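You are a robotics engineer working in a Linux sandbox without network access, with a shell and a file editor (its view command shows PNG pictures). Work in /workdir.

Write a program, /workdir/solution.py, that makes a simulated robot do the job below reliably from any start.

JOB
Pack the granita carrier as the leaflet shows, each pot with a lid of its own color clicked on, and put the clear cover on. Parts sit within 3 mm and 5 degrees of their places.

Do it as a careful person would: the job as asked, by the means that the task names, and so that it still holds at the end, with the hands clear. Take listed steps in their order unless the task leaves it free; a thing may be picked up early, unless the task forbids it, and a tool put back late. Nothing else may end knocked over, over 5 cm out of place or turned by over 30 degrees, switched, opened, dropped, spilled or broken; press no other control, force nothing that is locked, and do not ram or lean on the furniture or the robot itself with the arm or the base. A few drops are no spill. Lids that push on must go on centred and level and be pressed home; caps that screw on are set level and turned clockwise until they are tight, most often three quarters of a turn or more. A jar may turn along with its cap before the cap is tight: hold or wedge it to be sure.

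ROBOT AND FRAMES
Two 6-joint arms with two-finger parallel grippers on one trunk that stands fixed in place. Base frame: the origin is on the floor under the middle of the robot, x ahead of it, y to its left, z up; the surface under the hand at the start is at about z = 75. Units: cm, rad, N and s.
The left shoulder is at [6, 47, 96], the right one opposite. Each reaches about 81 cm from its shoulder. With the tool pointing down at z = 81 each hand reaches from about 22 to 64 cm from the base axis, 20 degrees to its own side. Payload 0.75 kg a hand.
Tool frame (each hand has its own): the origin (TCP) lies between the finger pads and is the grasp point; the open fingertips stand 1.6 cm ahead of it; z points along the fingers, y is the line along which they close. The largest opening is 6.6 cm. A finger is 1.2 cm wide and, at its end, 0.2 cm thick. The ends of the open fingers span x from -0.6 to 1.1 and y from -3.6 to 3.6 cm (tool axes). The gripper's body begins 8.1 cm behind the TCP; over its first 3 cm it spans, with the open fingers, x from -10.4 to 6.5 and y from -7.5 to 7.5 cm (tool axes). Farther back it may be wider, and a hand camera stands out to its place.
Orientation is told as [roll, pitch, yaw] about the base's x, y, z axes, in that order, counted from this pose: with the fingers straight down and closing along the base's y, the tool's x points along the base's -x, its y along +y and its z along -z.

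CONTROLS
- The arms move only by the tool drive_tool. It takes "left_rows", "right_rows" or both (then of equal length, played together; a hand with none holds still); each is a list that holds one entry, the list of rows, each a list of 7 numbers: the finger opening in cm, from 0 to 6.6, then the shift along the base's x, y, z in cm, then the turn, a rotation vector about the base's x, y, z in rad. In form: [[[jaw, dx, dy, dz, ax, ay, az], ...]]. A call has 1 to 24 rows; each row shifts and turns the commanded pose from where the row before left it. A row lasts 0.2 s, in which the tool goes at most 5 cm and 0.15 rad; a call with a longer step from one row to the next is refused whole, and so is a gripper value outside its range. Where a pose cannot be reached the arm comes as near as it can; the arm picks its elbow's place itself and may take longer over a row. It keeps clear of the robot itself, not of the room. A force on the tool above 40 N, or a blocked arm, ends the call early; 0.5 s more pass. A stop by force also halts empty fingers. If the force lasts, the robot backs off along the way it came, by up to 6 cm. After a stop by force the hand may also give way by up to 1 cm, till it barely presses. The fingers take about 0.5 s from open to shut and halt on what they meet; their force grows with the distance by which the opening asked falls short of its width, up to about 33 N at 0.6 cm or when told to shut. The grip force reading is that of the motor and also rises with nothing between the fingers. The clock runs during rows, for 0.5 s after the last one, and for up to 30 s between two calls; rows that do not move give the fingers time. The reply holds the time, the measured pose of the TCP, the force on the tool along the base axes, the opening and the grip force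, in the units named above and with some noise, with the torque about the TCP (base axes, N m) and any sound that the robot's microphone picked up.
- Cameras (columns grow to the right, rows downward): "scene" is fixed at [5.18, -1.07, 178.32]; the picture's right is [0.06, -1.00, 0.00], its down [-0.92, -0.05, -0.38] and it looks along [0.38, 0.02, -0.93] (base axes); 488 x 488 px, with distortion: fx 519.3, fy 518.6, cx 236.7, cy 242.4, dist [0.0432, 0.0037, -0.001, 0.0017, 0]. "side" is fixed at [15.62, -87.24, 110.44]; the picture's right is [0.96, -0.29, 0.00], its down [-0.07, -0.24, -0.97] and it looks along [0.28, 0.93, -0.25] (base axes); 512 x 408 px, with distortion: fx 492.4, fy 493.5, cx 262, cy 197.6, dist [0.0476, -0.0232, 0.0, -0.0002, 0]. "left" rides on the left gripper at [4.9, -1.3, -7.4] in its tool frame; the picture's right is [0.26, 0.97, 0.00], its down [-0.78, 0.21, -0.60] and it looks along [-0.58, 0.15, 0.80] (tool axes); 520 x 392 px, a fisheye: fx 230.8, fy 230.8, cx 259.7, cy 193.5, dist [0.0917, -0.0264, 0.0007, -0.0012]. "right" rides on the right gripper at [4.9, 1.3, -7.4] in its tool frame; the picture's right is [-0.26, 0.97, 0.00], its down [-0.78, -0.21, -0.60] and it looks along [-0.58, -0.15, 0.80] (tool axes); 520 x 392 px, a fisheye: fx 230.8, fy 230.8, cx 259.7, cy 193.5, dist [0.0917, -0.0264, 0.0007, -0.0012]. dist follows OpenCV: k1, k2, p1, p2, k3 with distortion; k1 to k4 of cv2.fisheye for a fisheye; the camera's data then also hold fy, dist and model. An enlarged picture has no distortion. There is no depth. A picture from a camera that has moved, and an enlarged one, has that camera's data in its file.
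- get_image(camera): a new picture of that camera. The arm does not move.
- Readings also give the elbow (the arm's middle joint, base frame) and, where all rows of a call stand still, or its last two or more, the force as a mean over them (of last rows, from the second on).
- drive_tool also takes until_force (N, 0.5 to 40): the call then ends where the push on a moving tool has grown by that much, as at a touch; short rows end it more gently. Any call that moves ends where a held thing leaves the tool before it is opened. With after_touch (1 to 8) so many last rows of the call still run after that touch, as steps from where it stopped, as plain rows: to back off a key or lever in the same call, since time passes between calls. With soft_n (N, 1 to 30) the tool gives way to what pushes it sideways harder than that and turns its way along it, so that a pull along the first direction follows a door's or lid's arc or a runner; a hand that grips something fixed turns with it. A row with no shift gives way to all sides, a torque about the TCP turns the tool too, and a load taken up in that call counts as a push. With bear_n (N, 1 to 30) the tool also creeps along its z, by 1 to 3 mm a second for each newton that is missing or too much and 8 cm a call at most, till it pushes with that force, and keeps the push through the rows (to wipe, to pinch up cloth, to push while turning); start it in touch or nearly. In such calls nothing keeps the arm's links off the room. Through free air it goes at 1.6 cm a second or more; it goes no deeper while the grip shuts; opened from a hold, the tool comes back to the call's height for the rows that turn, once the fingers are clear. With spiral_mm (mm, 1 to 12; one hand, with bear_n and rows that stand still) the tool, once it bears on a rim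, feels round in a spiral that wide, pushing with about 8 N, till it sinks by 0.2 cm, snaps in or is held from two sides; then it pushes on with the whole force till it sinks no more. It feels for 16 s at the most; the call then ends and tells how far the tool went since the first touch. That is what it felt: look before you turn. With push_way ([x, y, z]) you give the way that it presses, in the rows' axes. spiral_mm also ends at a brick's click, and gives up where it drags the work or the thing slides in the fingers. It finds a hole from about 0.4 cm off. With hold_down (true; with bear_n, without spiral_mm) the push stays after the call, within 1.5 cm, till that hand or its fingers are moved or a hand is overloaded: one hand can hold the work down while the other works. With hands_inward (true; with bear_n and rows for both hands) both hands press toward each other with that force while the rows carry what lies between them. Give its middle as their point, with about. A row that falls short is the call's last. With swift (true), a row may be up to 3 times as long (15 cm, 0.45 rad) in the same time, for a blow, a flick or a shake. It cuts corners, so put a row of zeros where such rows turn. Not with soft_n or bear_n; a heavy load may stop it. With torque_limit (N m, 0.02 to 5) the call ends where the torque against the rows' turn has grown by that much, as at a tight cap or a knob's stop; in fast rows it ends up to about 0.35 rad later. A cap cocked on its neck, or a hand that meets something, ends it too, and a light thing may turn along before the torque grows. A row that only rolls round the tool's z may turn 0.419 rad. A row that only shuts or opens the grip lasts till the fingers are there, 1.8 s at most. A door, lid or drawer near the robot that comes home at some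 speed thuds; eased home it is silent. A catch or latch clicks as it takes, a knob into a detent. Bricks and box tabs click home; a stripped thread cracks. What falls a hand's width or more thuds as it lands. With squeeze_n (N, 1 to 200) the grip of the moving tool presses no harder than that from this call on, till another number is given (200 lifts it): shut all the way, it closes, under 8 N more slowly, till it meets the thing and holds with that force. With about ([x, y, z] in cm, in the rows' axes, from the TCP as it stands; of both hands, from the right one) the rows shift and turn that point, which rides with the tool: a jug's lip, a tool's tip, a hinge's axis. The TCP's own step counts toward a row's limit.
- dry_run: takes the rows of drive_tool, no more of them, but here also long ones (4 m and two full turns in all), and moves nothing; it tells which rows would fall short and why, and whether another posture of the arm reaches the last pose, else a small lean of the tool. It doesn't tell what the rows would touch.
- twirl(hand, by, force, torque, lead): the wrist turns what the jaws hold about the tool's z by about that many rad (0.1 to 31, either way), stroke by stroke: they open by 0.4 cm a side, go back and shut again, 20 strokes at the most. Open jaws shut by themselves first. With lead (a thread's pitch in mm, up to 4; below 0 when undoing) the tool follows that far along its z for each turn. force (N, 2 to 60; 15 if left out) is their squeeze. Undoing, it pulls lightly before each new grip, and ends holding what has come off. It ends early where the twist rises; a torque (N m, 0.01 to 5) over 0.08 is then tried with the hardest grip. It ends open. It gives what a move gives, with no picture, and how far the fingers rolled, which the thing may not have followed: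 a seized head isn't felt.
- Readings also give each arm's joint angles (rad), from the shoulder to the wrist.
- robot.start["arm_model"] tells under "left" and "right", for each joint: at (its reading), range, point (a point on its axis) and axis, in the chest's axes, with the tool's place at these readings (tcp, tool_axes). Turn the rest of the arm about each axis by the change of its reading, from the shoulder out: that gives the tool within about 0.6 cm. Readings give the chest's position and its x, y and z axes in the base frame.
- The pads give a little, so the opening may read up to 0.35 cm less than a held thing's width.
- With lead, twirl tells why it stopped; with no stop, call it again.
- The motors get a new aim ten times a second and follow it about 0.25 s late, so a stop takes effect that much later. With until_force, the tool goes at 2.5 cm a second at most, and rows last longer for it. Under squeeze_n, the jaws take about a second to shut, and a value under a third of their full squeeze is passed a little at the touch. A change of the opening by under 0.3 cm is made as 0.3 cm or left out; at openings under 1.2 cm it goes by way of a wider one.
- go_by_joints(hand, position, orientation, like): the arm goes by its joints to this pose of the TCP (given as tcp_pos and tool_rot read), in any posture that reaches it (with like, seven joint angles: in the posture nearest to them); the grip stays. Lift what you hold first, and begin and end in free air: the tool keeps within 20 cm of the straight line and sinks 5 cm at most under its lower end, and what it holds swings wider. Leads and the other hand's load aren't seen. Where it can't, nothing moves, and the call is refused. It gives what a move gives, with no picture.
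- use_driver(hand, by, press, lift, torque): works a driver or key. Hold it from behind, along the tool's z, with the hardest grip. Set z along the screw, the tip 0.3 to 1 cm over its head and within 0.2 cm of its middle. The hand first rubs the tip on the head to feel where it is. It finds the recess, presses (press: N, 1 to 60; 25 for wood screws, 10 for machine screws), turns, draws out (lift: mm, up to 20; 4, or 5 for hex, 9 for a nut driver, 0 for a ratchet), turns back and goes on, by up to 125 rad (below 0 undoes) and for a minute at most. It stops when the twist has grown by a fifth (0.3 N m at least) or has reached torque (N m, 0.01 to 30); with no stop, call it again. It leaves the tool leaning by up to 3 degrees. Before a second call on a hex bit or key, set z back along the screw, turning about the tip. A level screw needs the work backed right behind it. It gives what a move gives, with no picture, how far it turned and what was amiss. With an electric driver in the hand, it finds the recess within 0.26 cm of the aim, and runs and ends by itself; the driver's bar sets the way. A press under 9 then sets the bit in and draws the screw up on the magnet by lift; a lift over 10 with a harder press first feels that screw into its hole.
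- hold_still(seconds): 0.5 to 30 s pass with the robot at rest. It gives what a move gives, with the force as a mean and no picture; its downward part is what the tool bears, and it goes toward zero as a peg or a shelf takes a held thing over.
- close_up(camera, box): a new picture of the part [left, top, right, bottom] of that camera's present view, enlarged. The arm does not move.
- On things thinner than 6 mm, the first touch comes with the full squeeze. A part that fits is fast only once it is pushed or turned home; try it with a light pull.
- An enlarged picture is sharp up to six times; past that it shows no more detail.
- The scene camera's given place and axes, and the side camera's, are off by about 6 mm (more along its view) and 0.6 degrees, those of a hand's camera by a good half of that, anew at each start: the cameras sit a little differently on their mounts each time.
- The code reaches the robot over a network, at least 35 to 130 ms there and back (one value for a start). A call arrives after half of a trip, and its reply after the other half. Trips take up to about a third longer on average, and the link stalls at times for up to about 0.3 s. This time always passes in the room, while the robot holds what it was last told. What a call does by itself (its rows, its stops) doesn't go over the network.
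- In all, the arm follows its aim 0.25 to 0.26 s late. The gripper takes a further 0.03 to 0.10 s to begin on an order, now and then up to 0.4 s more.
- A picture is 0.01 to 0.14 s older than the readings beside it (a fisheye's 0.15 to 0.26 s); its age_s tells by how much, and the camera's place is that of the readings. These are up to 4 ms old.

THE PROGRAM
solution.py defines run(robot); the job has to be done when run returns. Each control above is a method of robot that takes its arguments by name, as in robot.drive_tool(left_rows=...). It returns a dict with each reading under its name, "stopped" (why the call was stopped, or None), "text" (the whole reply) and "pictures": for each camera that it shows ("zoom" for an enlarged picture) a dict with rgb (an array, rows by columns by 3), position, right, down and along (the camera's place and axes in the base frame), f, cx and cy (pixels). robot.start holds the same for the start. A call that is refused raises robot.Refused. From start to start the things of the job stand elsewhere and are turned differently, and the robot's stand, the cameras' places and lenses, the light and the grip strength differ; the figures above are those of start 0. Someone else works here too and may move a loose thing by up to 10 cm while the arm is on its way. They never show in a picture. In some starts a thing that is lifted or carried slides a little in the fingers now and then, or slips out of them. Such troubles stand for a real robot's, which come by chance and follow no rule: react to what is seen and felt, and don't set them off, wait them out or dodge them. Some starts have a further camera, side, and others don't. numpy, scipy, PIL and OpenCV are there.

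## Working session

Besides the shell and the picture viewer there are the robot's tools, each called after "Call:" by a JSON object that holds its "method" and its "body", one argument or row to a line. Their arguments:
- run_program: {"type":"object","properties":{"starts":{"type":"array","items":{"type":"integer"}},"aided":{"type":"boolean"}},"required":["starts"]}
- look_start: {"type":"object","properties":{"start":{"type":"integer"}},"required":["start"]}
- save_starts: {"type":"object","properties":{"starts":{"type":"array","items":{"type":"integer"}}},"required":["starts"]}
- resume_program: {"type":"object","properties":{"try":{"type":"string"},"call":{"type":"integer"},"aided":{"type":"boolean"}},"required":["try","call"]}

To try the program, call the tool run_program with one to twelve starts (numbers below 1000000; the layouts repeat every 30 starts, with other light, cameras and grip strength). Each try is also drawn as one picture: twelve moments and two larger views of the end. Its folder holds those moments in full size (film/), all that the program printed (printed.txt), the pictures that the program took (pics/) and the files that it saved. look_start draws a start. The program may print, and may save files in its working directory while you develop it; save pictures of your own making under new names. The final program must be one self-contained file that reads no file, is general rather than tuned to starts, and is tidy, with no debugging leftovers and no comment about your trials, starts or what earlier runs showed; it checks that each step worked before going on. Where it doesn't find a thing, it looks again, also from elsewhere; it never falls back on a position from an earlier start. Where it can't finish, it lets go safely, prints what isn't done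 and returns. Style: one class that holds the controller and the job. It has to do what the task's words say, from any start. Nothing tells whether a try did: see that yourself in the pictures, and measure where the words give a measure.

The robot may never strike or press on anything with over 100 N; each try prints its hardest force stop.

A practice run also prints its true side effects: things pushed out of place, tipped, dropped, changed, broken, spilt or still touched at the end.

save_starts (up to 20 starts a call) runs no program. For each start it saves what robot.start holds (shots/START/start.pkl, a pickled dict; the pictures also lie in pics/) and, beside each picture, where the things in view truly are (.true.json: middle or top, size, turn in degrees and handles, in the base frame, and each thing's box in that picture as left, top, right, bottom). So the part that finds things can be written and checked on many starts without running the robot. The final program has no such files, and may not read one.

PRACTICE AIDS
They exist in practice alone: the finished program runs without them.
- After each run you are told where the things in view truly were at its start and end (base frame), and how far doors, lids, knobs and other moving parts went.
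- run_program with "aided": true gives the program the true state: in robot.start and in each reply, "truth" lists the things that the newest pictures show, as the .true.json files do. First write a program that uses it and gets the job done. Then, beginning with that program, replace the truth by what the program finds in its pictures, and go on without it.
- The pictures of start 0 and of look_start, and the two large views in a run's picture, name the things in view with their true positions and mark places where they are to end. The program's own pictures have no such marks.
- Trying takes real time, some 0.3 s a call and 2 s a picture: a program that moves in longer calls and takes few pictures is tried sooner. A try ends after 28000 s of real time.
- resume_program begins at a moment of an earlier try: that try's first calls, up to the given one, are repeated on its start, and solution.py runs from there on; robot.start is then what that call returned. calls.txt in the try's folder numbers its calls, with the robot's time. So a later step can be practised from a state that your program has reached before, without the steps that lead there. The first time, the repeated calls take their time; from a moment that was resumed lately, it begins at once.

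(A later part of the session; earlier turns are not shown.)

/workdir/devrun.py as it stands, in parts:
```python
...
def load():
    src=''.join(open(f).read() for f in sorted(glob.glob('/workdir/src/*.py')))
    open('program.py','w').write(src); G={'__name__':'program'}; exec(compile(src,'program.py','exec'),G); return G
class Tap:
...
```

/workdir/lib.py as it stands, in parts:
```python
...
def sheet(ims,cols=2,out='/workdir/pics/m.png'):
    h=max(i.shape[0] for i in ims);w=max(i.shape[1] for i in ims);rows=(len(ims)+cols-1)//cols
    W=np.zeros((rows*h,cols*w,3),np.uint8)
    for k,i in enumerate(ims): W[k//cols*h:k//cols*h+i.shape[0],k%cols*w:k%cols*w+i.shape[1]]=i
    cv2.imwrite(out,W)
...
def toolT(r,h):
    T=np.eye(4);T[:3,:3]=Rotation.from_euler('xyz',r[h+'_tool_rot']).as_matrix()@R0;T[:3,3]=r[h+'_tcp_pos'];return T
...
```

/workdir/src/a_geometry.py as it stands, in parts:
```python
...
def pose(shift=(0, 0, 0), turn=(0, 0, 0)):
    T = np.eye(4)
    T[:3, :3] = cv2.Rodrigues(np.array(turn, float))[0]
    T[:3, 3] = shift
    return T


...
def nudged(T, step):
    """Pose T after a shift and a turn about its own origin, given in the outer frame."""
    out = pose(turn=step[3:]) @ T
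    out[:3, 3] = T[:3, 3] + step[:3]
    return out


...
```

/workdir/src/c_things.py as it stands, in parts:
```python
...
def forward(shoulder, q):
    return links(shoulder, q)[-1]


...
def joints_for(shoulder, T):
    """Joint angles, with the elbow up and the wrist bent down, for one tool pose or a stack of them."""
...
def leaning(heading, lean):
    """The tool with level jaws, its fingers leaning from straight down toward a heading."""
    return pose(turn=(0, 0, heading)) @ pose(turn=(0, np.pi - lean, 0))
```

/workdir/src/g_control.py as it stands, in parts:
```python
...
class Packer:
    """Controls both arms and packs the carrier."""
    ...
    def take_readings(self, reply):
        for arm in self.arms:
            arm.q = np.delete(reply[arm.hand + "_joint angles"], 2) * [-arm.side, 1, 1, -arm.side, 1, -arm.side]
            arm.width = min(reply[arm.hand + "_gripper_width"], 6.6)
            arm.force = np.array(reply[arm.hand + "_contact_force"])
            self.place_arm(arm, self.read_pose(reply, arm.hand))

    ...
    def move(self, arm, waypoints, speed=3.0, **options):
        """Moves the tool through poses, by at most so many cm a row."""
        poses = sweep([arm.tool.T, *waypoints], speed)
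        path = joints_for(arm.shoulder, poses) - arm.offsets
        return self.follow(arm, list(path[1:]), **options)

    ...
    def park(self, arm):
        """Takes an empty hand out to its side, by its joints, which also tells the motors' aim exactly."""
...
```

```bash
cd /workdir && cat src/f_paths.py src/g_control.py devrun.py lib.py solution.py
```

```text
# ----------------------------------------------------------------------------
# Paths
# ----------------------------------------------------------------------------

FRICTION_PLAY = np.array([0.002, 0.012, 0.005, 0.002, 0.004, 0.002])
LEVER = np.array([1, 1, 1, 10, 10, 10])
FINE_LEVER = np.array([1, 1, 1, 7, 7, 7])


def sweep(waypoints, pitch):
    """Tool poses along a path on which the wrist goes straight from each waypoint to the next."""
    poses = [waypoints[0]]
    for A, B in zip(waypoints, waypoints[1:]):
        shift, turn = wrist_of(B) - wrist_of(A), gap(A, B)[3:]
        count = int(max(norm(B[:3, 3] - A[:3, 3]) / pitch, norm(turn) / (0.035 * pitch))) + 1
        for share in np.arange(1, count + 1) / count:
            T = pose(turn=share * turn) @ A
            T[:3, 3] = wrist_of(A) + share * shift + HAND_LENGTH * T[:3, 2]
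            poses.append(T)
    return np.array(poses)


class Failed(Exception):
    """A step did not work out."""


class Packer:
    """Controls both arms and packs the carrier."""

    def __init__(self, robot):
        self.robot = robot
        self.arms = [self.make_arm("left", 1), self.make_arm("right", -1)]
        self.scene = frame(camera_pose(robot.start["pictures"]["scene"]))
        self.lenses = dict(robot.start["pictures"])
        self.tints = {}
        self.things = []
        self.carrier = None
        self.take_readings(robot.start)
        for arm in self.arms:
            arm.aim = arm.q.copy()

    # ------------------------------------------------------------------------
    # The arms
    # ------------------------------------------------------------------------

    def make_arm(self, hand, side):
        tool = frame(np.eye(4), shape=hand_body())
        mount = inverse(self.read_pose(self.robot.start, hand)) @ camera_pose(self.robot.start["pictures"][hand])
        return Record(hand=hand, side=side, shoulder=np.array([6.0, 47.0 * side, 96.0]), tool=tool,
                      mount=mount, camera=frame(mount.copy(), tool), offsets=np.zeros(6), jaw=6.6, held=None,
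                      bias=np.zeros(6), play=FRICTION_PLAY.copy(), sense=np.zeros(6), sightings=[],
                      tips=[frame(np.eye(4), tool, shape=finger_tip(s)) for s in SIGNS],
                      roots=[frame(np.eye(4), tool, shape=finger_root(s)) for s in SIGNS],
                      limbs=[frame(np.eye(4), shape=limb(30.0)) for _ in range(2)])

    @staticmethod
    def read_pose(reply, hand):
        T = pose(reply[hand + "_tcp_pos"])
        T[:3, :3] = Rotation.from_euler("xyz", reply[hand + "_tool_rot"]).as_matrix() @ np.diag([-1, 1, -1])
        return T

    def take_readings(self, reply):
        for arm in self.arms:
            arm.q = np.delete(reply[arm.hand + "_joint angles"], 2) * [-arm.side, 1, 1, -arm.side, 1, -arm.side]
            arm.width = min(reply[arm.hand + "_gripper_width"], 6.6)
            arm.force = np.array(reply[arm.hand + "_contact_force"])
            self.place_arm(arm, self.read_pose(reply, arm.hand))

    @staticmethod
    def place_arm(arm, reading):
        """Sets the arm's model from the tool pose that its motors tell."""
        for _ in range(2):
            J = jacobian(arm.shoulder, arm.q) * LEVER[:, None]
            error = gap(forward(arm.shoulder, arm.q), reading) * LEVER
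            arm.q = arm.q + np.linalg.solve(J.T @ J + 0.5 * np.eye(6), J.T @ error)
        joints = links(arm.shoulder, arm.q + arm.offsets)
        arm.tool.T = joints[-1] @ inverse(forward(arm.shoulder, arm.q)) @ reading
        arm.limbs[0].T, arm.limbs[1].T = joints[1] @ pose(turn=(0, 0.2, 0)), joints[2]
        for s, tip, root in zip(SIGNS, arm.tips, arm.roots):
            tip.T = root.T = pose((0, s * arm.width / 2, 0))

    def drive(self, arm, aims, jaw=None, **options):
        """Sends the motors through a list of joint aims. Returns why it was stopped, or None."""
        arm.jaw = arm.jaw if jaw is None else float(jaw)
        poses = [forward(arm.shoulder, q) for q in [arm.aim, *aims]]
        rows = []
        for step in map(gap, poses, poses[1:]):
            count = int(max(norm(step[:3]) / 4.9, norm(step[3:]) / 0.147)) + 1
            rows += [[arm.jaw, *(step / count).tolist()]] * count
        for first in range(0, len(rows), 24):
            reply = self.robot.drive_tool(**{arm.hand + "_rows": [rows[first:first + 24]]}, **options)
            self.take_readings(reply)
            if reply["stopped"]:
                arm.aim, arm.sense = arm.q + arm.bias, np.zeros(6)
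                return reply["stopped"]
        arm.aim = aims[-1]
        return None

    def follow(self, arm, path, learn=True, rests=1, **options):
        """Follows a list of motor angles, leading each joint by the lag that its friction has shown."""
        before, start, aims = arm.sense, arm.q, []
        for previous, q in zip([arm.q, *path], path):
            moving = abs(q - previous) > 4e-4
            arm.sense = np.where(moving, np.sign(q - previous), arm.sense)
            aims.append(np.where(abs(q - start) > 4e-4, q + arm.bias + arm.sense * arm.play, (aims or [arm.aim])[-1]))
        stopped = self.drive(arm, aims + aims[-1:] * rests, **options)
        if learn and not stopped:
            miss = np.clip(0.7 * (path[-1] - arm.q), -0.012, 0.012) * (abs(path[-1] - start) > 4e-4)
            turned_back = (arm.sense * before < 0) & (abs(path[-1] - start).max() < 0.15)
            arm.play = np.clip(arm.play + 0.5 * turned_back * miss * arm.sense, 0.3 * FRICTION_PLAY, 2.5 * FRICTION_PLAY)
            arm.bias = np.clip(arm.bias + np.where(turned_back, 0.5, 1) * miss, -0.05, 0.05)
        return stopped

    def move(self, arm, waypoints, speed=3.0, **options):
        """Moves the tool through poses, by at most so many cm a row."""
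        poses = sweep([arm.tool.T, *waypoints], speed)
        path = joints_for(arm.shoulder, poses) - arm.offsets
        return self.follow(arm, list(path[1:]), **options)

    def nudge(self, arm, goal, point=PAD, **options):
        """One short step toward a tool pose, which counts most at the given point of the tool."""
        arm_to_point = arm.tool.T[:3, :3] @ point
        J = jacobian(arm.shoulder, arm.q + arm.offsets)
        J[:3] += np.cross(J[3:].T, arm_to_point).T
        error = gap(arm.tool.T @ pose(point), goal @ pose(point))
        J, error = J * FINE_LEVER[:, None], error * FINE_LEVER
        step = np.linalg.solve(J.T @ J + 4 * np.eye(6), J.T @ error)
        count = int(norm(error[:3]) / 0.8) + 1
        return self.follow(arm, [arm.q + step * (k + 1) / count for k in range(count)], **options)

    def settle(self, arm, goal, within=0.05, point=PAD, tries=6):
        """Nudges the tool till it is at a pose."""
        for _ in range(tries):
            error = gap(arm.tool.T @ pose(point), goal @ pose(point))
            if norm(error[:2]) < within and abs(error[2]) < 2.5 * within and norm(error[3:]) < 0.15 * within:
                return True
            if self.nudge(arm, goal, point):
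                raise Failed("the hand ran into something")
        return False

    def set_jaw(self, arm, opening, rows=2, **options):
        return self.drive(arm, [arm.aim] * rows, jaw=np.clip(opening, 0, 6.6), **options)

    def park(self, arm):
        """Takes an empty hand out to its side, by its joints, which also tells the motors' aim exactly."""
        spot = [24.0, 50.0 * arm.side, 108.0]
        try:
            self.take_readings(self.robot.go_by_joints(hand=arm.hand, position=spot, orientation=[0.0, 0.0, 0.0]))
            arm.aim, arm.sense = joints_for(arm.shoulder, pose(spot) @ leaning(0, 0)), np.zeros(6)
        except self.robot.Refused:
            self.move(arm, [pose(spot) @ leaning(0, 0)])
"""development harness: loads the sources, records every call"""
import glob,pickle,time,traceback
def load():
    src=''.join(open(f).read() for f in sorted(glob.glob('/workdir/src/*.py')))
    open('program.py','w').write(src); G={'__name__':'program'}; exec(compile(src,'program.py','exec'),G); return G
class Tap:
    def __init__(s,robot): s._r=robot; s.start=robot.start; s.Refused=robot.Refused; s.calls=[]; s.last=robot.start
    def __getattr__(s,n):
        f=getattr(s._r,n)
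        def call(**k):
            r=f(**k); s.calls.append((n,k,{a:b for a,b in r.items() if a!='pictures'}))
            if 'time' in r: s.last=r
            return r
        return call
import glob,sys
for _f in sorted(glob.glob('/workdir/src/[a-f]_*.py')): exec(compile(open(_f).read(),_f,'exec'))
np.set_printoptions(precision=3,suppress=True,linewidth=170)
def draw(view,res=None,targets=None,things=None,s=2):
    im=cv2.resize(np.clip(view.rgb,0,255).astype(np.uint8)[:,:,::-1],None,fx=s,fy=s,interpolation=cv2.INTER_CUBIC)
    def dot(u,c): cv2.circle(im,tuple(np.round(((u+.5)*s-.5)*4).astype(int)),4,c,-1,cv2.LINE_AA,2)
    if res is not None:
        for e in res.traces:
            if e.view is not view: continue
            uv=pixels(view,apply(world(e.thing),e.points)); ok=((abs(misfit(e,[])[0])<1.2)&(e.score>0)).any(1)
            for u,o in zip(uv,ok): dot(u,(0,255,0) if o else (255,0,255))
    for t in targets or []:
        for u in outline(view,t,things)[1]: dot(u,(0,255,255))
    return im
def sheet(ims,cols=2,out='/workdir/pics/m.png'):
    h=max(i.shape[0] for i in ims);w=max(i.shape[1] for i in ims);rows=(len(ims)+cols-1)//cols
    W=np.zeros((rows*h,cols*w,3),np.uint8)
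    for k,i in enumerate(ims): W[k//cols*h:k//cols*h+i.shape[0],k%cols*w:k%cols*w+i.shape[1]]=i
    cv2.imwrite(out,W)
R0=np.diag([-1.,1,-1])
def toolT(r,h):
    T=np.eye(4);T[:3,:3]=Rotation.from_euler('xyz',r[h+'_tool_rot']).as_matrix()@R0;T[:3,3]=r[h+'_tcp_pos'];return T
from scipy.spatial import cKDTree
def shape_derivs(make,P,keys,eps=0.004):
    base=make(**P); pts=np.vstack([s.points for s in base]); D=[]
    for k in keys:
        new=make(**{**P,k:P[k]+eps}); d=[]
        for a,b in zip(base,new):
            dist,idx=cKDTree(b.points).query(a.points,k=min(6,len(b.points)))
            v=b.points[idx]-a.points[:,None]; t=b.tangents[idx]
            v=v-(v*t).sum(2,keepdims=True)*t
            cost=norm(v)+5*(1-abs((t*a.tangents[:,None]).sum(2)))
            v=v[np.arange(len(v)),cost.argmin(1)]; v[norm(v)>4*eps]=0; d.append(v/eps)
        D.append(np.vstack(d))
    return base,cKDTree(pts),np.stack(D,-1)
def shape_normal(res,free,things_of,tree,D,width=1.2):
    n=D.shape[-1]+1; m=6*len(free); H=np.zeros((m+n,m+n)); g=np.zeros(m+n); errs=[]
    H[:m,:m]=np.diag(np.concatenate([1/np.maximum(s,1e-5)**2 for _,s in free]))
    for e in res.traces:
        err,J=misfit(e,free); Js=np.zeros((len(J),n))
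        if any(e.thing is t for t in things_of):
            Jb=misfit(e,[(e.thing,None)])[1][:,:3]
            mir=getattr(e.thing,'mirror',np.ones(3))
            Js[:,:-1]=np.einsum('ni,nik->nk',Jb*mir,D[tree.query(e.points*mir)[1]])
        uv=pixels(e.view,apply(world(e.thing),e.points)); lum=e.view.rgb.mean(2)
        Js[:,-1]=np.tanh((map_coordinates(lum,(uv-2*e.normal).T[::-1],order=1)-map_coordinates(lum,(uv+2*e.normal).T[::-1],order=1))/60)
        b=e.score*np.exp(-.5*(err/width)**2); b/=b.sum(1,keepdims=True)+.15
        A=np.c_[J,Js]; H+=A.T@(A*b.sum(1)[:,None]); g+=A.T@(b*err).sum(1); errs+=list((b*err).sum(1)[b.sum(1)>.5]/b.sum(1)[b.sum(1)>.5])
    return H,g,m,errs
def schur(H,g,m):
    K=np.linalg.solve(H[:m,:m],np.c_[H[:m,m:],g[:m]]); return H[m:,m:]-H[m:,:m]@K[:,:-1],g[m:]-H[m:,:m]@K[:,-1]
import sys; sys.path.insert(0,'/workdir')
import devrun,pickle
def run(robot):
    globals().update(devrun.load()); tap=devrun.Tap(robot); P=Packer(tap); rng=np.random.default_rng(0); out=open('log.txt','w')
    np.set_printoptions(precision=3,suppress=True,linewidth=170)
    for arm in P.arms: P.park(arm)
    arm=P.arms[1]
    for p,az,th in(((50,-10,90),.7,.45),((55,-5,90),1.57,.8),((38,-20,90),0,0),((56,-2,90),.7,.75)):
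        T0=pose(p)@leaning(az,th); P.move(arm,[T0]); print('arrive',gap(arm.tool.T,T0),arm.q,file=out)
        for k in range(8):
            T=nudged(T0,np.r_[rng.normal(0,.15,3),rng.normal(0,.006,3)]); es=[]
            for it in range(4):
                P.nudge(arm,T); e=gap(arm.tool.T@pose(PAD),T@pose(PAD)); es.append('%.2f %.2f %.1f'%(norm(e[:2])*10,e[2]*10,norm(e[3:])/DEG))
            print(' | '.join(es),(arm.play*1e3).round(0),(arm.bias*1e3).round(0),file=out)
        es=[]
        for k in range(1,9):
            T=raised(T0,-.4*k); P.nudge(arm,T); e=gap(arm.tool.T@pose(PAD),T@pose(PAD)); es.append('%.2f %.2f %.1f'%(norm(e[:2])*10,e[2]*10,norm(e[3:])/DEG))
        print('down',' | '.join(es),file=out); P.move(arm,[raised(T0,1)])
    out.close(); pickle.dump(tap.calls,open('calls.pkl','wb'))
```

View /workdir/start0/pics/000_scene.png

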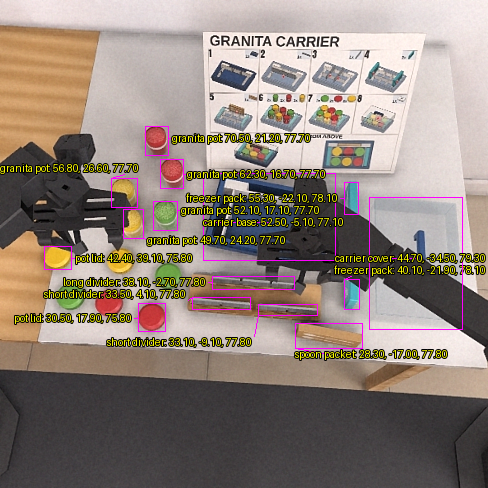

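```bash
cd /workdir && ls start0 start0/pics shots/0 shots/0/pics runs runs/*/ | head -120; cat shots/0/pics/000_scene.true.json | head -60; cat t5.py; cat t14.py; cat truths.py dev.py
```

```text
runs:
003_start0
004_start0
005_start1
005_start8
006_start0
007_start0
007_start3
008_start5

runs/003_start0/:
calls.txt
film
film.png
pics
printed.txt
solution.py

runs/004_start0/:
calls.txt
film
film.png
log.pkl
pics
printed.txt
solution.py

runs/005_start1/:
calls.txt
film
film.png
log.pkl
pics
printed.txt
solution.py

runs/005_start8/:
calls.txt
film
film.png
log.pkl
pics
printed.txt
solution.py

runs/006_start0/:
calls.txt
film
film.png
log.pkl
pics
printed.txt
solution.py

runs/007_start0/:
calls.txt
film
film.png
log.pkl
pics
printed.txt
solution.py

runs/007_start3/:
calls.txt
film
film.png
log.pkl
pics
printed.txt
solution.py

runs/008_start5/:
calls.pkl
calls.txt
film
film.png
log.txt
pics
printed.txt
program.py
solution.py

shots/0:
pics
start.pkl

shots/0/pics:
000_left.json
000_left.png
000_left.true.json
000_right.json
000_right.png
000_right.true.json
000_scene.json
000_scene.png
000_scene.true.json
000_side.json
000_side.png
000_side.true.json

start0:
pics

start0/pics:
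000_left.json
000_left.png
000_right.json
000_right.png
000_scene.json
000_scene.png
000_side.json
000_side.png
{"time_s": 0.0, "things": [{"name": "carrier base", "centre": [52.5, -5.1, 77.1], "size": [25.4, 16.8, 4.2], "yaw": -99.0, "tilt": 0, "foot_top_z": [75.0, 79.2], "box": [203, 173, 335, 260]}, {"name": "long divider", "centre": [38.1, -2.7, 77.8], "size": [17.5, 0.4, 3.2], "yaw": -92.0, "tilt": 0, "foot_top_z": [76.2, 79.4], "box": [212, 276, 294, 289]}, {"name": "short divider", "centre": [33.5, 4.1, 77.8], "size": [11.5, 0.4, 3.2], "yaw": -92.0, "tilt": 0, "foot_top_z": [76.2, 79.4], "box": [192, 297, 250, 309]}, {"name": "freezer pack", "centre": [40.1, -21.9, 78.1], "size": [11.2, 1.8, 6.2], "yaw": -3.0, "tilt": 0, "foot_top_z": [75.0, 81.2], "box": [344, 279, 359, 309]}, {"name": "short divider", "centre": [33.1, -9.1, 77.8], "size": [11.5, 0.4, 3.2], "yaw": -92.0, "tilt": 0, "foot_top_z": [76.2, 79.4], "box": [258, 304, 317, 315]}, {"name": "freezer pack", "centre": [55.3, -22.1, 78.1], "size": [11.2, 1.8, 6.2], "yaw": -1.0, "tilt": 0, "foot_top_z": [75.0, 81.2], "box": [344, 182, 358, 214]}, {"name": "spoon packet", "centre": [28.3, -17.0, 77.8], "size": [12.0, 1.6, 5.6], "yaw": -97.0, "tilt": 0, "foot_top_z": [75.0, 80.6], "box": [295, 323, 362, 348]}, {"name": "granita pot", "centre": [49.7, 24.2, 77.7], "size": [4.7, 4.7, 5.5], "yaw": -93.0, "tilt": 0, "foot_top_z": [75.0, 80.5], "box": [123, 209, 143, 238]}, {"name": "granita pot", "centre": [62.3, 16.7, 77.7], "size": [4.7, 4.7, 5.5], "yaw": 164.0, "tilt": 0, "foot_top_z": [75.0, 80.5], "box": [160, 159, 183, 188]}, {"name": "granita pot", "centre": [53.9, 38.8, 77.7], "size": [4.7, 4.7, 5.5], "yaw": -65.0, "tilt": 0, "foot_top_z": [75.0, 80.5]}, {"name": "granita pot", "centre": [52.1, 17.1, 77.7],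 "size": [4.7, 4.7, 5.5], "yaw": -83.0, "tilt": 0, "foot_top_z": [75.0, 80.5], "box": [153, 201, 177, 230]}, {"name": "granita pot", "centre": [56.8, 26.6, 77.7], "size": [4.7, 4.7, 5.5], "yaw": 162.0, "tilt": 0, "foot_top_z": [75.0, 80.5], "box": [111, 178, 137, 207]}, {"name": "granita pot", "centre": [70.5, 21.2, 77.7], "size": [4.7, 4.7, 5.5], "yaw": 48.0, "tilt": 0, "foot_top_z": [75.0, 80.5], "box": [145, 126, 168, 155]}, {"name": "carrier cover", "centre": [44.7, -34.5, 79.3], "size": [25.3, 16.6, 8.6], "yaw": -2.0, "tilt": 0, "foot_top_z": [75.0, 83.6], "box": [369, 197, 462, 329]}, {"name": "pot lid", "centre": [42.4, 39.1, 75.8], "size": [5.4, 5.4, 1.7], "yaw": -5.0, "tilt": 0, "foot_top_z": [75.0, 76.7], "box": [44, 246, 71, 269]}, {"name": "pot lid", "centre": [30.5, 17.9, 75.8], "size": [5.4, 5.4, 1.7], "yaw": -89.0, "tilt": 0, "foot_top_z": [75.0, 76.7], "box": [138, 303, 165, 331]}]}import pickle
from lib import *
import dev
from scipy.optimize import least_squares
D=pickle.load(open('poses.pkl','rb'))
def links(h,q):
    T=pose(dev.SH[h]); out=[]
    for off,ax,a in zip([(0,0,0),(0,0,0),(5.955,0,30),(0,0,30),(0,0,0),(0,0,0)],[2,1,1,2,1,2],q):
        T=T@pose(off,np.eye(3)[ax]*a); out.append(T)
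    return out,T@pose((0,0,19.98))
M=[(1,.80,(2.1,0,22.6)),(2,.79,(0,0,10.6)),(3,.32,(0,0,-4.9)),(4,.41,(-1,0,4.7)),(5,.7,(-1.0,0,10.))]
def tau(h,q):
    Ls,_=links(h,q); t=np.zeros(6)
    for j,ax in enumerate([2,1,1,2,1,2]):
        for l,m,c in M:
            if l>=j: t[j]+=Ls[j][:3,ax]@np.cross((apply(Ls[l],c)-Ls[j][:3,3])/100,[0,0,-9.81*m])
    return t
def jac(h,q):
    Ls,T=links(h,q); return np.array([np.r_[np.cross(L[:3,ax],T[:3,3]-L[:3,3]),L[:3,ax]] for L,ax in zip(Ls,[2,1,1,2,1,2])]).T
if __name__=='__main__':
  for (run,h),V in D.items():
    for x in V:
        Tc=x['camread']@inverse(np.mean([y['mount'] for y in V],0)); 
        x['qq']=dev.ik(h,x['read'][:3,3],x['read'][:3,:3]); x['tau']=tau(h,x['qq']); x['dir']=np.sign(x['q']-x['qprev'])
        x['L']=np.linalg.cholesky(np.linalg.inv(np.linalg.inv(x['H'])+np.diag(spread(.03,.1)**2))).T
        x['lag']=x['qc']-x['qq']
    feats={'off':lambda x:np.ones(6),'tau':lambda x:x['tau'],'sgn':lambda x:np.tanh(x['tau']/.03),'dir':lambda x:x['dir'],'lag':lambda x:x['lag']*50,'q':lambda x:x['qq'],'sin':lambda x:np.sin(x['qq']),'cos':lambda x:np.cos(x['qq'])}
    for use in(['off'],['off','tau'],['off','tau','sgn'],['off','tau','dir'],['off','tau','lag'],['off','tau','q'],['off','tau','sgn','dir','lag','q']):
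        def errs(p):
            C=planar(p[0],p[1],p[2],p[3]); Mo=pose(p[4:7],p[7:10]); c=p[10:].reshape(-1,6)
            return [twist(inverse(C@x['true'])@links(h,x['qq']+sum(ck*feats[u](x) for ck,u in zip(c,use)))[1]@Mo) for x in V]
        sig=np.r_[.2,.2,.03,.003,spread(.4,.4),np.full(6*len(use),.03)]
        p=np.zeros(len(sig)); w=np.ones(len(V))
        for it in range(8):
            E=np.array(errs(p)); H=np.diag(1/sig**2); g=-p/sig**2; c=p[10:].reshape(-1,6)
            for x,e,wi in zip(V,E,w):
                Rt=x['true'][:3,:3].T; B=np.kron(np.eye(2),Rt); t=x['true'][:3,3]
                Jq=B@jac(h,x['qq']); Jc=-B@np.c_[np.eye(6)[:,:3],[-t[1],t[0],0,0,0,1]]
                J=x['L']@np.concatenate([Jc,np.eye(6)]+[Jq*feats[u](x) for u in use],1)
                H+=wi*J.T@J; g-=wi*J.T@(x['L']@e)
            p+=np.linalg.solve(H,g); chi=np.array([norm(x['L']@e) for x,e in zip(V,errs(p))]); w=1/(1+(chi/3)**2)
        E=np.array(errs(p)); print(run,h,use,'chi %.2f'%np.median(chi),(chi>6).sum(),np.median(abs(E),0)*1.48*[1,1,1,57,57,57])
        if len(use)==7 or use==['off','tau','sgn']: print(p[:10]); print(p[10:].reshape(-1,6)/DEG)
import pickle,time
from lib import *
from truths import truth
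ims=[]
t=time.time()
for n in('carrier','rack','leaflet','long divider','short divider','freezer pack','spoon packet','cover'): kind(n)
print(time.time()-t,len(hand_points(3.0)),{n:len(kind(n)['points']) for n in('long divider','cover','freezer pack')})
for i in (2,4,6,8,10,16,18,22,24,28,29,14):
    st=pickle.load(open(f'shots/{i}/start.pkl','rb')); p=st['pictures']['scene']; v=make_view(p,frame(camera_pose(p))); v.tint=table_tint(v)
    things=[]; t=time.time(); out=[]
    def best(names,most):
        res=[]
        for n,c in names:
            for T in guesses(v,make_thing(n,c),things,most):
                th=make_thing(n,c,T); r=fit([v],[th],things+[th],[(th,spread([1.5,1.5,0],[0,0,10 if th.period else 0]))],(6,3)); j=judge(v,th,things)
                res.append((j.gain*r.share[0],th,j,r))
        return max(res,key=lambda x:x[0]) if res else None
    for names in [[('carrier',None)],[('leaflet',None)],[('rack',None)],[('freezer pack',None)],[('freezer pack',None)],[('cover',None)],[('spoon packet',None)]]+[[('pot',c),('lid',c)] for c in FLAVOURS for k in range(4)]:
        b=best(names,4 if len(names)==1 else 2)
        if b:
            things.append(b[1]); out.append('%s %.0f %.2f %.2f'%(b[1].name[:5],b[2].gain,b[2].match,b[3].share[0]))
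            if b[1].name=='rack': things+=[make_thing(n,None,planar(x,y,1.2),b[1]) for n,x,y in RACK_SLOTS]
    print(i,'%.1f'%(time.time()-t),v.tint,' | '.join(out))
    ims.append(cv2.resize(draw(v,None,things,things,2),None,fx=.5,fy=.5,interpolation=cv2.INTER_AREA))
sheet(ims[:6],3)
import json,glob,numpy as np
def truth(i):
    T={}
    for f in glob.glob(f'/workdir/shots/{i}/pics/*.true.json'):
        for t in json.load(open(f))['things']:
            T[(t['name'],tuple(t['centre']))]=t
    return list(T.values())
import numpy as np, cv2, pickle, os, time
from scipy.spatial.transform import Rotation as Rot
R0=np.diag([-1.,1,-1])
def rpy(r): return Rot.from_euler('xyz',r).as_matrix()@R0
def rv(v): return Rot.from_rotvec(v).as_matrix()
def lean(az,th,spin=0):
    return rv([0,0,az])@rv([0,-th,0])@rv([0,0,spin])@R0
def proj(p,X):
    d=np.atleast_2d(X)-p['position']; c=np.stack([d@p['right'],d@p['down'],d@p['along']],1)
    if p.get('model')=='fisheye':
        r=np.hypot(c[:,0],c[:,1]); t=np.arctan2(r,c[:,2]); k=p['dist']
        td=t*(1+k[0]*t**2+k[1]*t**4+k[2]*t**6+k[3]*t**8); xy=c[:,:2]*(td/np.maximum(r,1e-9))[:,None]
    else:
        xy=c[:,:2]/c[:,2:]
        if 'dist' in p:
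            k=p['dist']; x,y=xy.T; r2=x*x+y*y; g=1+k[0]*r2+k[1]*r2**2+k[4]*r2**3
            xy=np.stack([x*g+2*k[2]*x*y+k[3]*(r2+2*x*x),y*g+k[2]*(r2+2*y*y)+2*k[3]*x*y],1)
    return xy*[p['f'],p.get('fy',p['f'])]+[p['cx'],p['cy']]
class Dev:
    verbose=False
    def __init__(s,robot):
        s.r=robot; s.last=robot.start; s.log=[]
        s.cmd={h:(np.array(s.last[h+'_tcp_pos']),rpy(s.last[h+'_tool_rot'])) for h in('left','right')}
        s.jaw={'left':6.6,'right':6.6}; s.cams=dict(robot.start['pictures'])
    def rec(s,r,tag):
        s.last=r
        s.log.append(dict(r,tag=tag,cmd=dict(s.cmd),wall=time.time())); return r
    def go(s,h,p,R,jaw=None,step=4,rstep=0.14,hold=0,**kw):
        p0,Rc=s.cmd[h]; p=np.array(p,float)
        if jaw is not None: s.jaw[h]=jaw
        w=Rot.from_matrix(R@Rc.T).as_rotvec(); d=p-p0
        n=max(1,int(np.ceil(max(np.linalg.norm(d)/step,np.linalg.norm(w)/rstep))))
        rows=[[s.jaw[h],*(d/n),*(w/n)]]*n+[[s.jaw[h],0,0,0,0,0,0]]*hold
        s.cmd[h]=(p,R)
        for i in range(0,len(rows),24):
            r=s.r.drive_tool(**{h+'_rows':[[list(map(float,x)) for x in rows[i:i+24]]]},**kw)
        s.rec(r,'go')
        e=np.array(r[h+'_tcp_pos'])-p; er=Rot.from_matrix(rpy(r[h+'_tool_rot'])@R.T).as_rotvec()
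        if s.verbose: print("%.1f"%r["time"],h,'cmd',np.round(p,2),'err',np.round(e,2),np.round(np.degrees(er),2),'F',r[h+'_contact_force'],'w',r[h+'_gripper_width'],r['stopped'])
        return r
    def pic(s,c,tag=''):
        r=s.r.get_image(camera=c); s.cams[c]=r['pictures'][c]; return s.rec(r,c+tag)
    def zoom(s,c,box,tag=''):
        return s.rec(s.r.close_up(camera=c,box=[int(round(x)) for x in box]),'zoom'+c+tag)
    def zat(s,c,X,half,tag=''):
        u=proj(s.cams[c],np.array(X,float))[0]; H,W=s.cams[c]['rgb'].shape[:2]
        u=np.clip(u,half,[W-half,H-half])
        return s.zoom(c,[u[0]-half,u[1]-half,u[0]+half,u[1]+half],tag)
    def save(s): pickle.dump(dict(log=s.log,start=s.r.start),open('log.pkl','wb'))
def Rz(a): c,s=np.cos(a),np.sin(a); return np.array([[c,-s,0],[s,c,0],[0,0,1]])
def Ry(a): c,s=np.cos(a),np.sin(a); return np.array([[c,0,s],[0,1,0],[-s,0,c]])
SH={'left':np.array([6,47,96.]),'right':np.array([6,-47,96.])}
SG={'left':np.array([-1,1,1,-1,1,-1]),'right':np.ones(6)}
def fk(h,q):
    R=Rz(q[0])@Ry(q[1]); p=SH[h]+R@[5.955,0,30]; R=R@Ry(q[2]); p=p+R@[0,0,30]
    R=R@Rz(q[3])@Ry(q[4])@Rz(q[5]); return p+19.98*R[:,2],R
def ik(h,p,R):
    w=np.array(p)-19.98*R[:,2]-SH[h]; q1=np.arctan2(w[1],w[0]); r=np.hypot(w[0],w[1]); d=np.linalg.norm(w)
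    a=np.hypot(5.955,30); o=np.arctan2(5.955,30)
    c=(d*d-a*a-900)/(60*a)
    if abs(c)>1: return None
    e=np.arccos(c); q2=np.arctan2(r,w[2])-np.arctan2(30*np.sin(e),a+30*np.cos(e))-o; q3=e+o
    M=(Rz(q1)@Ry(q2+q3)).T@R
    return np.array([q1,q2,q3,np.arctan2(M[1,2],M[0,2]),np.arccos(M[2,2]),np.arctan2(M[2,1],-M[2,0])])
def qread(r,h): return np.delete(np.array(r[h+'_joint angles']),2)*SG[h]
```

```bash
cd /workdir && python3 -c "
import pickle
C=pickle.load(open('runs/008_start5/calls.pkl','rb'))
print(len(C)); n,k,r=C[5]; print(n,k); print(r['text']); print({a:b for a,b in r.items() if a!='text'})
"; cat runs/008_start5/log.txt | head -22
```

```text
170
drive_tool {'right_rows': [[[6.6, 0.0712008442195824, -0.2529433933381515, -0.052899079396283355, -0.0031360659599980944, 0.005632503094007146, -0.004370365535335485], [6.6, 0.0, 0.0, 0.0, 0.0, 0.0, 0.0]]]}
time: 12.1
left_tcp_pos: [24.03, 49.98, 107.73]
left_tool_rot: [0.0, 0.009, 0.002]
left_contact_force: [5.2, 0.8, 1.9]
left_ft_torque: [0.07, -0.14, 0.03]
left_gripper_width: 6.59
left_gripper_force: 0.1
left_joint angles: [-0.162, -0.576, 0.0, 2.037, -0.002, 1.691, -0.161]
left_elbow: [-5.2, 45.19, 124.4]
right_tcp_pos: [49.85, -9.98, 90.07]
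right_tool_rot: [0.002, -0.447, 0.703]
right_contact_force: [1.6, 2.8, -5.8]
right_ft_torque: [0.12, -0.31, 0.01]
right_gripper_width: 6.59
right_gripper_force: 0.1
right_joint angles: [0.7, 0.546, 0.0, 1.382, 0.003, 0.768, -0.007]
right_elbow: [21.78, -33.7, 118.59]
right joints allow a turn about the tool's z of: [2.967, -2.967]
chest position: [0.01, 0.02, 95.99]
chest axes: [[1.0, 0.0, 0.0], [0.0, 1.0, 0.0], [0.0, 0.0, 1.0]]
{'stopped': None, 'time': 12.1, 'left_tcp_pos': [24.03, 49.98, 107.73], 'left_tool_rot': [0.0, 0.009, 0.002], 'left_contact_force': [5.2, 0.8, 1.9], 'left_ft_torque': [0.07, -0.14, 0.03], 'left_gripper_width': 6.59, 'left_gripper_force': 0.1, 'left_joint angles': [-0.162, -0.576, 0.0, 2.037, -0.002, 1.691, -0.161], 'left_elbow': [-5.2, 45.19, 124.4], 'right_tcp_pos': [49.85, -9.98, 90.07], 'right_tool_rot': [0.002, -0.447, 0.703], 'right_contact_force': [1.6, 2.8, -5.8], 'right_ft_torque': [0.12, -0.31, 0.01], 'right_gripper_width': 6.59, 'right_gripper_force': 0.1, 'right_joint angles': [0.7, 0.546, 0.0, 1.382, 0.003, 0.768, -0.007], 'right_elbow': [21.78, -33.7, 118.59], "right joints allow a turn about the tool's z of": [2.967, -2.967], 'chest position': [0.01, 0.02, 95.99], 'chest axes': [[1.0, 0.0, 0.0], [0.0, 1.0, 0.0], [0.0, 0.0, 1.0]]}
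arrive [ 0.14   0.35   1.33   0.018 -0.019  0.003] [ 0.697  0.566  1.388 -0.002  0.763  0.   ]
1.46 8.08 0.9 | 0.19 0.06 0.2 | 1.80 0.27 0.4 | 0.94 1.06 0.4 [ 2. 16.  5.  1.  1.  1.] [  0. -18.  -5.   0.  -2.   0.]
1.55 3.55 0.2 | 1.08 -1.26 0.3 | 0.83 1.55 0.2 | 2.47 2.26 0.6 [ 4. 15.  6.  2.  1.  1.] [  2. -22.  -7.  -3.  -4.   1.]
2.15 0.24 0.7 | 1.53 -0.27 0.3 | 0.47 -0.27 0.1 | 0.73 0.03 0.2 [ 3. 14.  2.  2.  1.  1.] [ -0. -20. -10.  -2.   1.   4.]
2.77 1.61 0.5 | 1.22 -0.30 0.3 | 0.95 -0.09 0.3 | 0.49 -0.29 0.1 [ 3. 15.  7.  5.  1.  3.] [  1. -21.  -9.  -1.  -0.  -2.]
0.94 -0.52 0.5 | 0.15 -0.02 0.2 | 0.89 0.59 0.6 | 1.34 0.38 0.1 [ 4. 13.  4.  5.  1.  4.] [  1. -22.  -7.  -1.  -2.  -2.]
1.56 0.16 0.4 | 0.72 0.37 0.3 | 2.35 0.56 0.4 | 0.92 -1.24 0.3 [ 4. 15.  4.  1.  1.  1.] [  2. -22.  -7.   1.  -2.  -2.]
1.47 -0.52 0.4 | 0.43 -0.22 0.1 | 0.71 -0.53 0.2 | 2.04 2.69 0.5 [ 4. 16.  5.  3.  5.  2.] [  1. -23.  -8.   3.  -3.  -2.]
1.03 -0.21 0.4 | 0.67 -0.11 0.3 | 0.83 1.40 0.3 | 2.38 -2.01 0.3 [ 2. 15.  5.  2.  5.  2.] [  1. -21.  -9.   1.  -3.  -2.]
down 1.53 -1.80 0.6 | 0.57 -0.80 0.2 | 2.23 2.01 0.5 | 0.62 -1.20 0.6 | 0.29 -0.10 0.4 | 0.22 -0.80 0.1 | 0.37 -0.20 0.2 | 0.64 1.00 0.1
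arrive [ 0.17  -0.03   0.16   0.006  0.001 -0.007] [ 0.517  0.883  0.909  0.797  1.053 -1.366]
1.05 -0.29 0.4 | 1.00 -0.69 0.3 | 0.31 0.65 0.3 | 0.29 0.55 0.2 [ 2. 16.  5.  3.  3.  1.] [ -2. -22. -12.   6.   5.  -1.]
0.63 0.17 1.1 | 1.89 0.17 0.4 | 1.21 0.07 0.4 | 0.12 0.64 0.3 [ 3. 17.  7.  3.  5.  1.] [ -0. -29.  -0.   4.  -1.  -1.]
1.49 -1.29 0.2 | 0.15 0.60 0.2 | 1.77 2.92 0.4 | 0.53 0.51 0.5 [ 3. 16.  6.  1.  4.  2.] [  1. -26.  -1.   6.   1.  -5.]
2.21 1.24 0.3 | 1.10 -0.07 0.3 | 0.72 0.03 0.3 | 0.40 0.36 0.3 [ 3. 16.  6.  1.  1.  2.] [  1. -26.  -3.   4.   0.  -2.]
1.03 1.87 0.6 | 0.45 0.35 0.5 | 0.45 -0.06 0.3 | 0.40 0.34 0.6 [ 3. 16.  5.  2.  3.  3.] [  1. -27.  -4.   7.  -1.  -6.]
2.14 4.39 0.3 | 1.65 -3.73 0.4 | 0.42 -4.43 0.5 | 0.42 -2.02 0.3 [ 3. 17.  7.  3.  3.  2.] [  0. -18. -16.   4.   3.  -1.]
0.93 -0.11 0.4 | 0.75 1.77 0.0 | 2.05 -2.84 0.7 | 0.56 1.57 0.2 [ 3. 17.  2.  1.  1.  2.] [  1. -16. -24.  -1.   8.   8.]
1.06 1.43 0.3 | 0.47 1.07 0.3 | 1.50 -1.07 0.4 | 0.97 -1.16 0.2 [ 3. 15.  2.  2.  1.  3.] [  1. -18. -20.   1.   3.   6.]
down 0.74 -1.00 0.2 | 0.42 -0.40 0.2 | 1.13 -0.68 0.5 | 0.92 0.11 0.5 | 0.16 1.93 0.5 | 0.52 -0.67 0.3 | 0.81 -0.07 0.4 | 2.14 3.29 0.5
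arrive [-0.23  -0.36  -0.95  -0.014  0.019 -0.002] [ 0.705  0.292  1.693 -0.002  1.133  0.703]
1.73 3.16 0.5 | 1.67 -1.99 0.5 | 1.28 1.47 0.3 | 0.69 1.08 0.2 [ 2. 14.  3.  1.  1.  1.] [  1. -15. -13.   2.   2.  -2.]
```

```bash
cd /workdir && cat > solution.py <<'EOF'
import sys; sys.path.insert(0,'/workdir')
import devrun,pickle
def run(robot):
    globals().update(devrun.load()); tap=devrun.Tap(robot); P=Packer(tap); log=[]
    for arm in P.arms: P.park(arm)
    arm=P.arms[1]
    for p,az,th in(((40,-25,95),.0,.0),((50,-10,95),.9,.5)):
        T0=pose(p)@leaning(az,th); P.move(arm,[T0]); cmd=forward(arm.shoulder,arm.aim)
        for ax in (3,4,5,0,2):
            for k in range(36):
                step=np.zeros(6); step[ax]=0.0015 if ax>2 else 0.04
                r=tap.drive_tool(right_rows=[[[6.6,*step.tolist()],[6.6,0,0,0,0,0,0]]]); cmd=nudged(cmd,step)
                log.append((ax,cmd,r))
        P.take_readings(r); arm.aim=joints_for(arm.shoulder,cmd)
    pickle.dump(log,open('log.pkl','wb'))
EOF
```

```text
(no output)
```

Call:
{"method": "run_program", "body": {
  "starts": [5]
}}

```text
start 5: the program ran to its end; ended at 349 s after 364 calls; force stops 0; side effects: none; picture: runs/009_start5/film.png
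truly, at the start (base frame, cm): carrier base middle [51.3, -13.9, 77.1], turned -79.0 degrees; long divider middle [36.9, -13.0, 77.8], turned -90.0 degrees; short divider middle [32.1, -6.4, 77.8], turned -90.0 degrees; freezer pack middle [40.1, -31.5, 78.1], turned 172.0 degrees; short divider middle [32.1, -19.6, 77.8], turned -90.0 degrees; freezer pack middle [54.7, -30.8, 78.1], turned -5.0 degrees; spoon packet middle [33.5, -42.5, 77.8], turned 92.0 degrees; granita pot middle [60.7, 30.4, 77.7], turned -150.0 degrees; granita pot middle [59.3, 12.1, 77.7], turned 84.0 degrees; granita pot middle [74.6, 20.4, 77.7], turned -102.0 degrees; granita pot middle [49.7, 9.8, 77.7], turned -168.0 degrees; granita pot middle [50.1, 28.3, 77.7], turned -87.0 degrees; granita pot middle [61.3, 22.6, 77.7], turned -68.0 degrees; carrier cover middle [49.5, -43.9, 79.3], turned -1.0 degrees; pot lid middle [49.0, 18.3, 75.8], turned 6.0 degrees; pot lid middle [29.7, 6.0, 75.8], turned 142.0 degrees
truly, at the end (base frame, cm): carrier base middle [51.3, -13.9, 77.1], turned -79.0 degrees; long divider middle [36.9, -13.0, 77.8], turned -90.0 degrees; short divider middle [32.1, -6.4, 77.8], turned -90.0 degrees; freezer pack middle [40.1, -31.5, 78.1], turned 172.0 degrees; short divider middle [32.1, -19.6, 77.8], turned -90.0 degrees; freezer pack middle [54.7, -30.8, 78.1], turned -5.0 degrees; spoon packet middle [33.5, -42.5, 77.8], turned 92.0 degrees; granita pot middle [60.7, 30.4, 77.7], turned -150.0 degrees; granita pot middle [59.3, 12.1, 77.7], turned 84.0 degrees; granita pot middle [74.6, 20.4, 77.7], turned -102.0 degrees; granita pot middle [49.7, 9.8, 77.7], turned -168.0 degrees; granita pot middle [50.1, 28.3, 77.7], turned -87.0 degrees; granita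 pot middle [61.3, 22.6, 77.7], turned -68.0 degrees; carrier cover middle [49.5, -43.9, 79.3], turned -1.0 degrees; pot lid middle [49.0, 18.3, 75.8], turned 6.0 degrees; pot lid middle [29.7, 6.0, 75.8], turned 142.0 degrees
```

```bash
cd /workdir && cat > plot.py <<'EOF'
import cv2,numpy as np
COL=[(0,0,220),(0,150,0),(220,0,0),(0,160,200),(200,0,200),(160,160,0),(0,0,0)]
def panel(ys,title='',w=380,h=230,x=None):
    im=np.full((h,w,3),255,np.uint8); ys=np.atleast_2d(ys); lo,hi=ys.min(),ys.max()+1e-9
    x=np.arange(ys.shape[1]) if x is None else np.array(x)
    X=30+(x-x.min())/(np.ptp(x)+1e-9)*(w-40)
    for y,c in zip(ys,COL):
        P=np.c_[X,h-10-(y-lo)/(hi-lo)*(h-35)]
        cv2.polylines(im,[np.round(P*4).astype(np.int32)],False,c,1,cv2.LINE_AA,2)
        for p in P: cv2.circle(im,tuple(np.round(p).astype(int)),1,c,-1)
    cv2.putText(im,'%s [%.2f,%.2f]'%(title,lo,hi),(5,14),0,.42,(0,0,0),1,cv2.LINE_AA); cv2.rectangle(im,(0,0),(w-1,h-1),(0,0,0))
    return im
EOF
cat > t15.py <<'EOF'
import pickle
from lib import *
from plot import panel
L=pickle.load(open('runs/009_start5/log.pkl','rb')); ims=[]; sh=np.array([6,-47,96.])
for b in range(0,360,36):
    B=L[b:b+36]; T=[toolT(r,'right') for _,_,r in B]
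    d=np.array([gap(T[0],t) for t in T]); e=np.array([gap(c,t) for (_,c,_),t in zip(B,T)])
    q=np.array([joints_for(sh,t)-joints_for(sh,c) for (_,c,_),t in zip(B,T)])
    ims+=[panel(d[:,3:].T*1e3,'ax%d turn mrad'%B[0][0],300,150),panel(d[:,:3].T*10,'shift mm',300,150),panel(q.T*1e3,'q lag',300,150)]
sheet(ims,6)
EOF
python3 t15.py
```

```text
(no output)
```

View /workdir/pics/m.png

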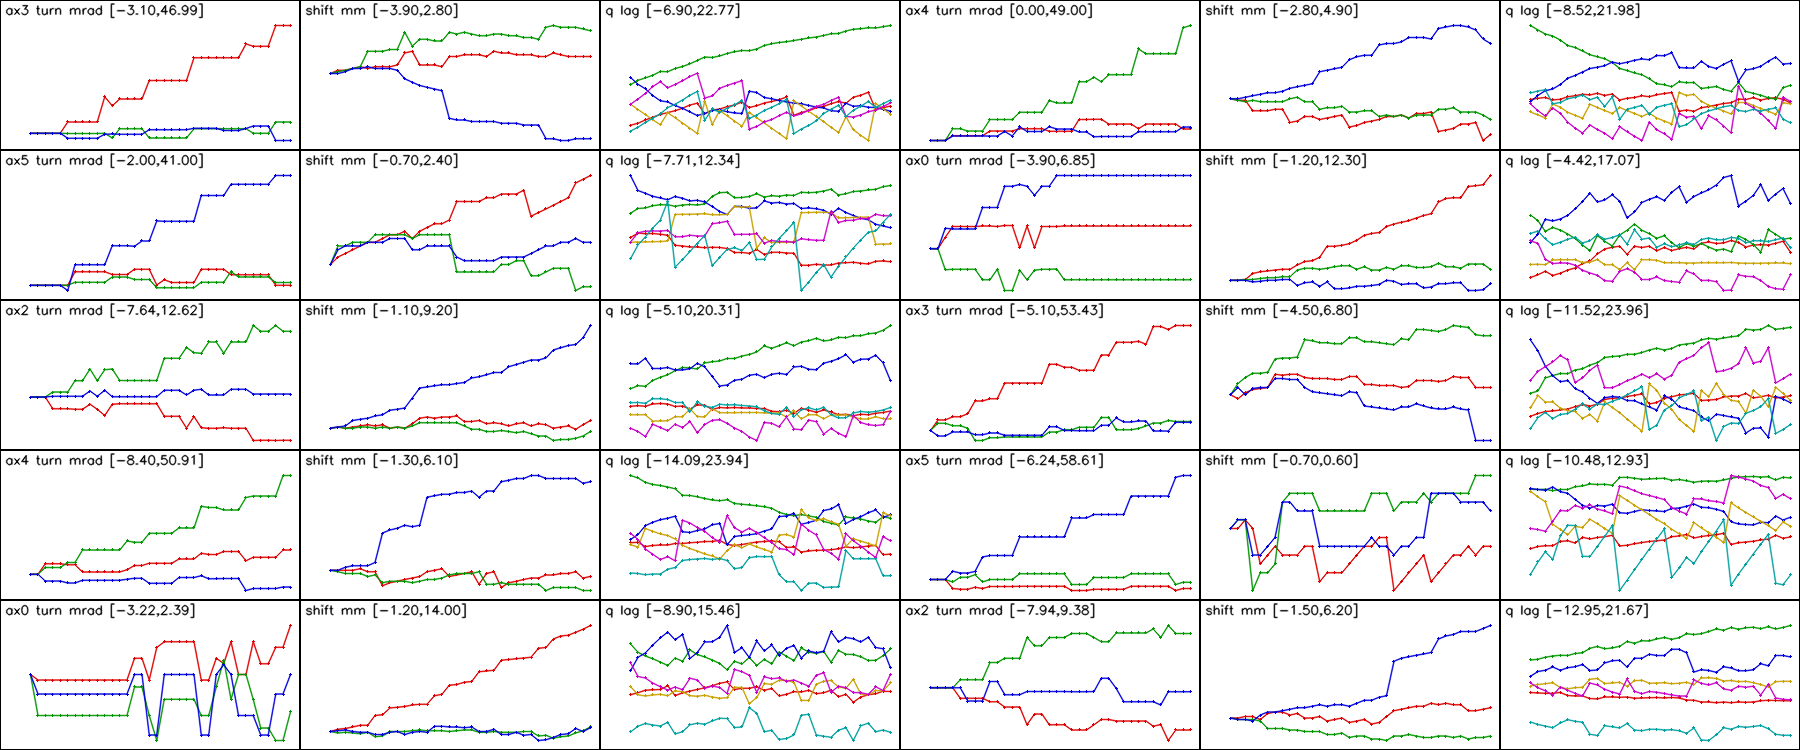

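```bash
cd /workdir && cat > t15.py <<'EOF'
import pickle
from lib import *
from plot import panel
L=pickle.load(open('runs/009_start5/log.pkl','rb')); ims=[]; sh=np.array([6,-47,96.])
for b in range(0,360,36):
    B=L[b:b+36]; Q=np.array([np.delete(r['right_joint angles'],2) for _,_,r in B]); T=[forward(sh,q) for q in Q]
    d=np.array([gap(T[0],t) for t in T]); e=np.array([gap(t,toolT(r,'right')) for (_,c,r),t in zip(B,T)])
    q=np.array([q-joints_for(sh,c) for (_,c,_),q in zip(B,Q)])
    ims+=[panel(d[:,3:].T*1e3,'ax%d FK turn mrad'%B[0][0],300,150),panel(e[:,:3].T*10,'tcp-FK mm',300,150),panel(q.T*1e3,'q lag',300,150)]
    print(e.mean(0)*[10,10,10,1e3,1e3,1e3],e.std(0)*[10,10,10,1e3,1e3,1e3])
sheet(ims,6)
print(open('runs/007_start0/pics/'+sorted(f for f in __import__('os').listdir('runs/007_start0/pics') if 'right.json' in f)[2]).read())
EOF
python3 t15.py
```

```text
[-0.063  0.068 -0.1   -0.23  -0.234 -0.213] [0.266 0.225 0.243 0.896 1.025 1.008]
[ 0.015 -0.004  0.203  0.191 -1.217 -0.557] [0.262 0.224 0.285 0.554 1.007 0.781]
[ 0.019 -0.     0.254 -0.317 -0.925 -0.478] [0.215 0.256 0.302 0.839 0.718 1.116]
[ 0.266 -0.088  0.068 -0.259 -1.365 -0.749] [0.259 0.204 0.328 0.794 1.001 0.829]
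[ 0.085  0.209  0.319  0.309 -0.878 -1.103] [0.227 0.237 0.281 0.865 1.004 0.6  ]
[ 0.154 -0.117 -0.205  0.361  0.063 -0.963] [0.29  0.333 0.382 0.881 1.041 0.944]
[ 0.15  -0.046  0.119  0.881 -0.113 -1.029] [0.208 0.269 0.366 0.812 0.86  0.802]
[ 0.083  0.068  0.105  0.821 -0.225 -1.043] [0.217 0.199 0.423 0.918 0.779 0.926]
[ 0.116 -0.128  0.062  0.523 -0.046 -0.877] [0.248 0.32  0.367 0.895 1.044 1.154]
[-0.121  0.155  0.202  0.937 -0.087 -0.801] [0.304 0.308 0.457 0.719 0.976 1.153]
{"position": [17.4, -18.57, 107.69], "right": [0.2541, 0.9672, -0.0005], "down": [0.7745, -0.2031, 0.5992], "along": [0.5794, -0.1526, -0.8006], "f": 230.8, "cx": 259.7, "cy": 193.5, "fy": 230.8, "dist": [0.0917, -0.0264, 0.0007, -0.0012], "model": "fisheye", "age_s": 0.236}
```

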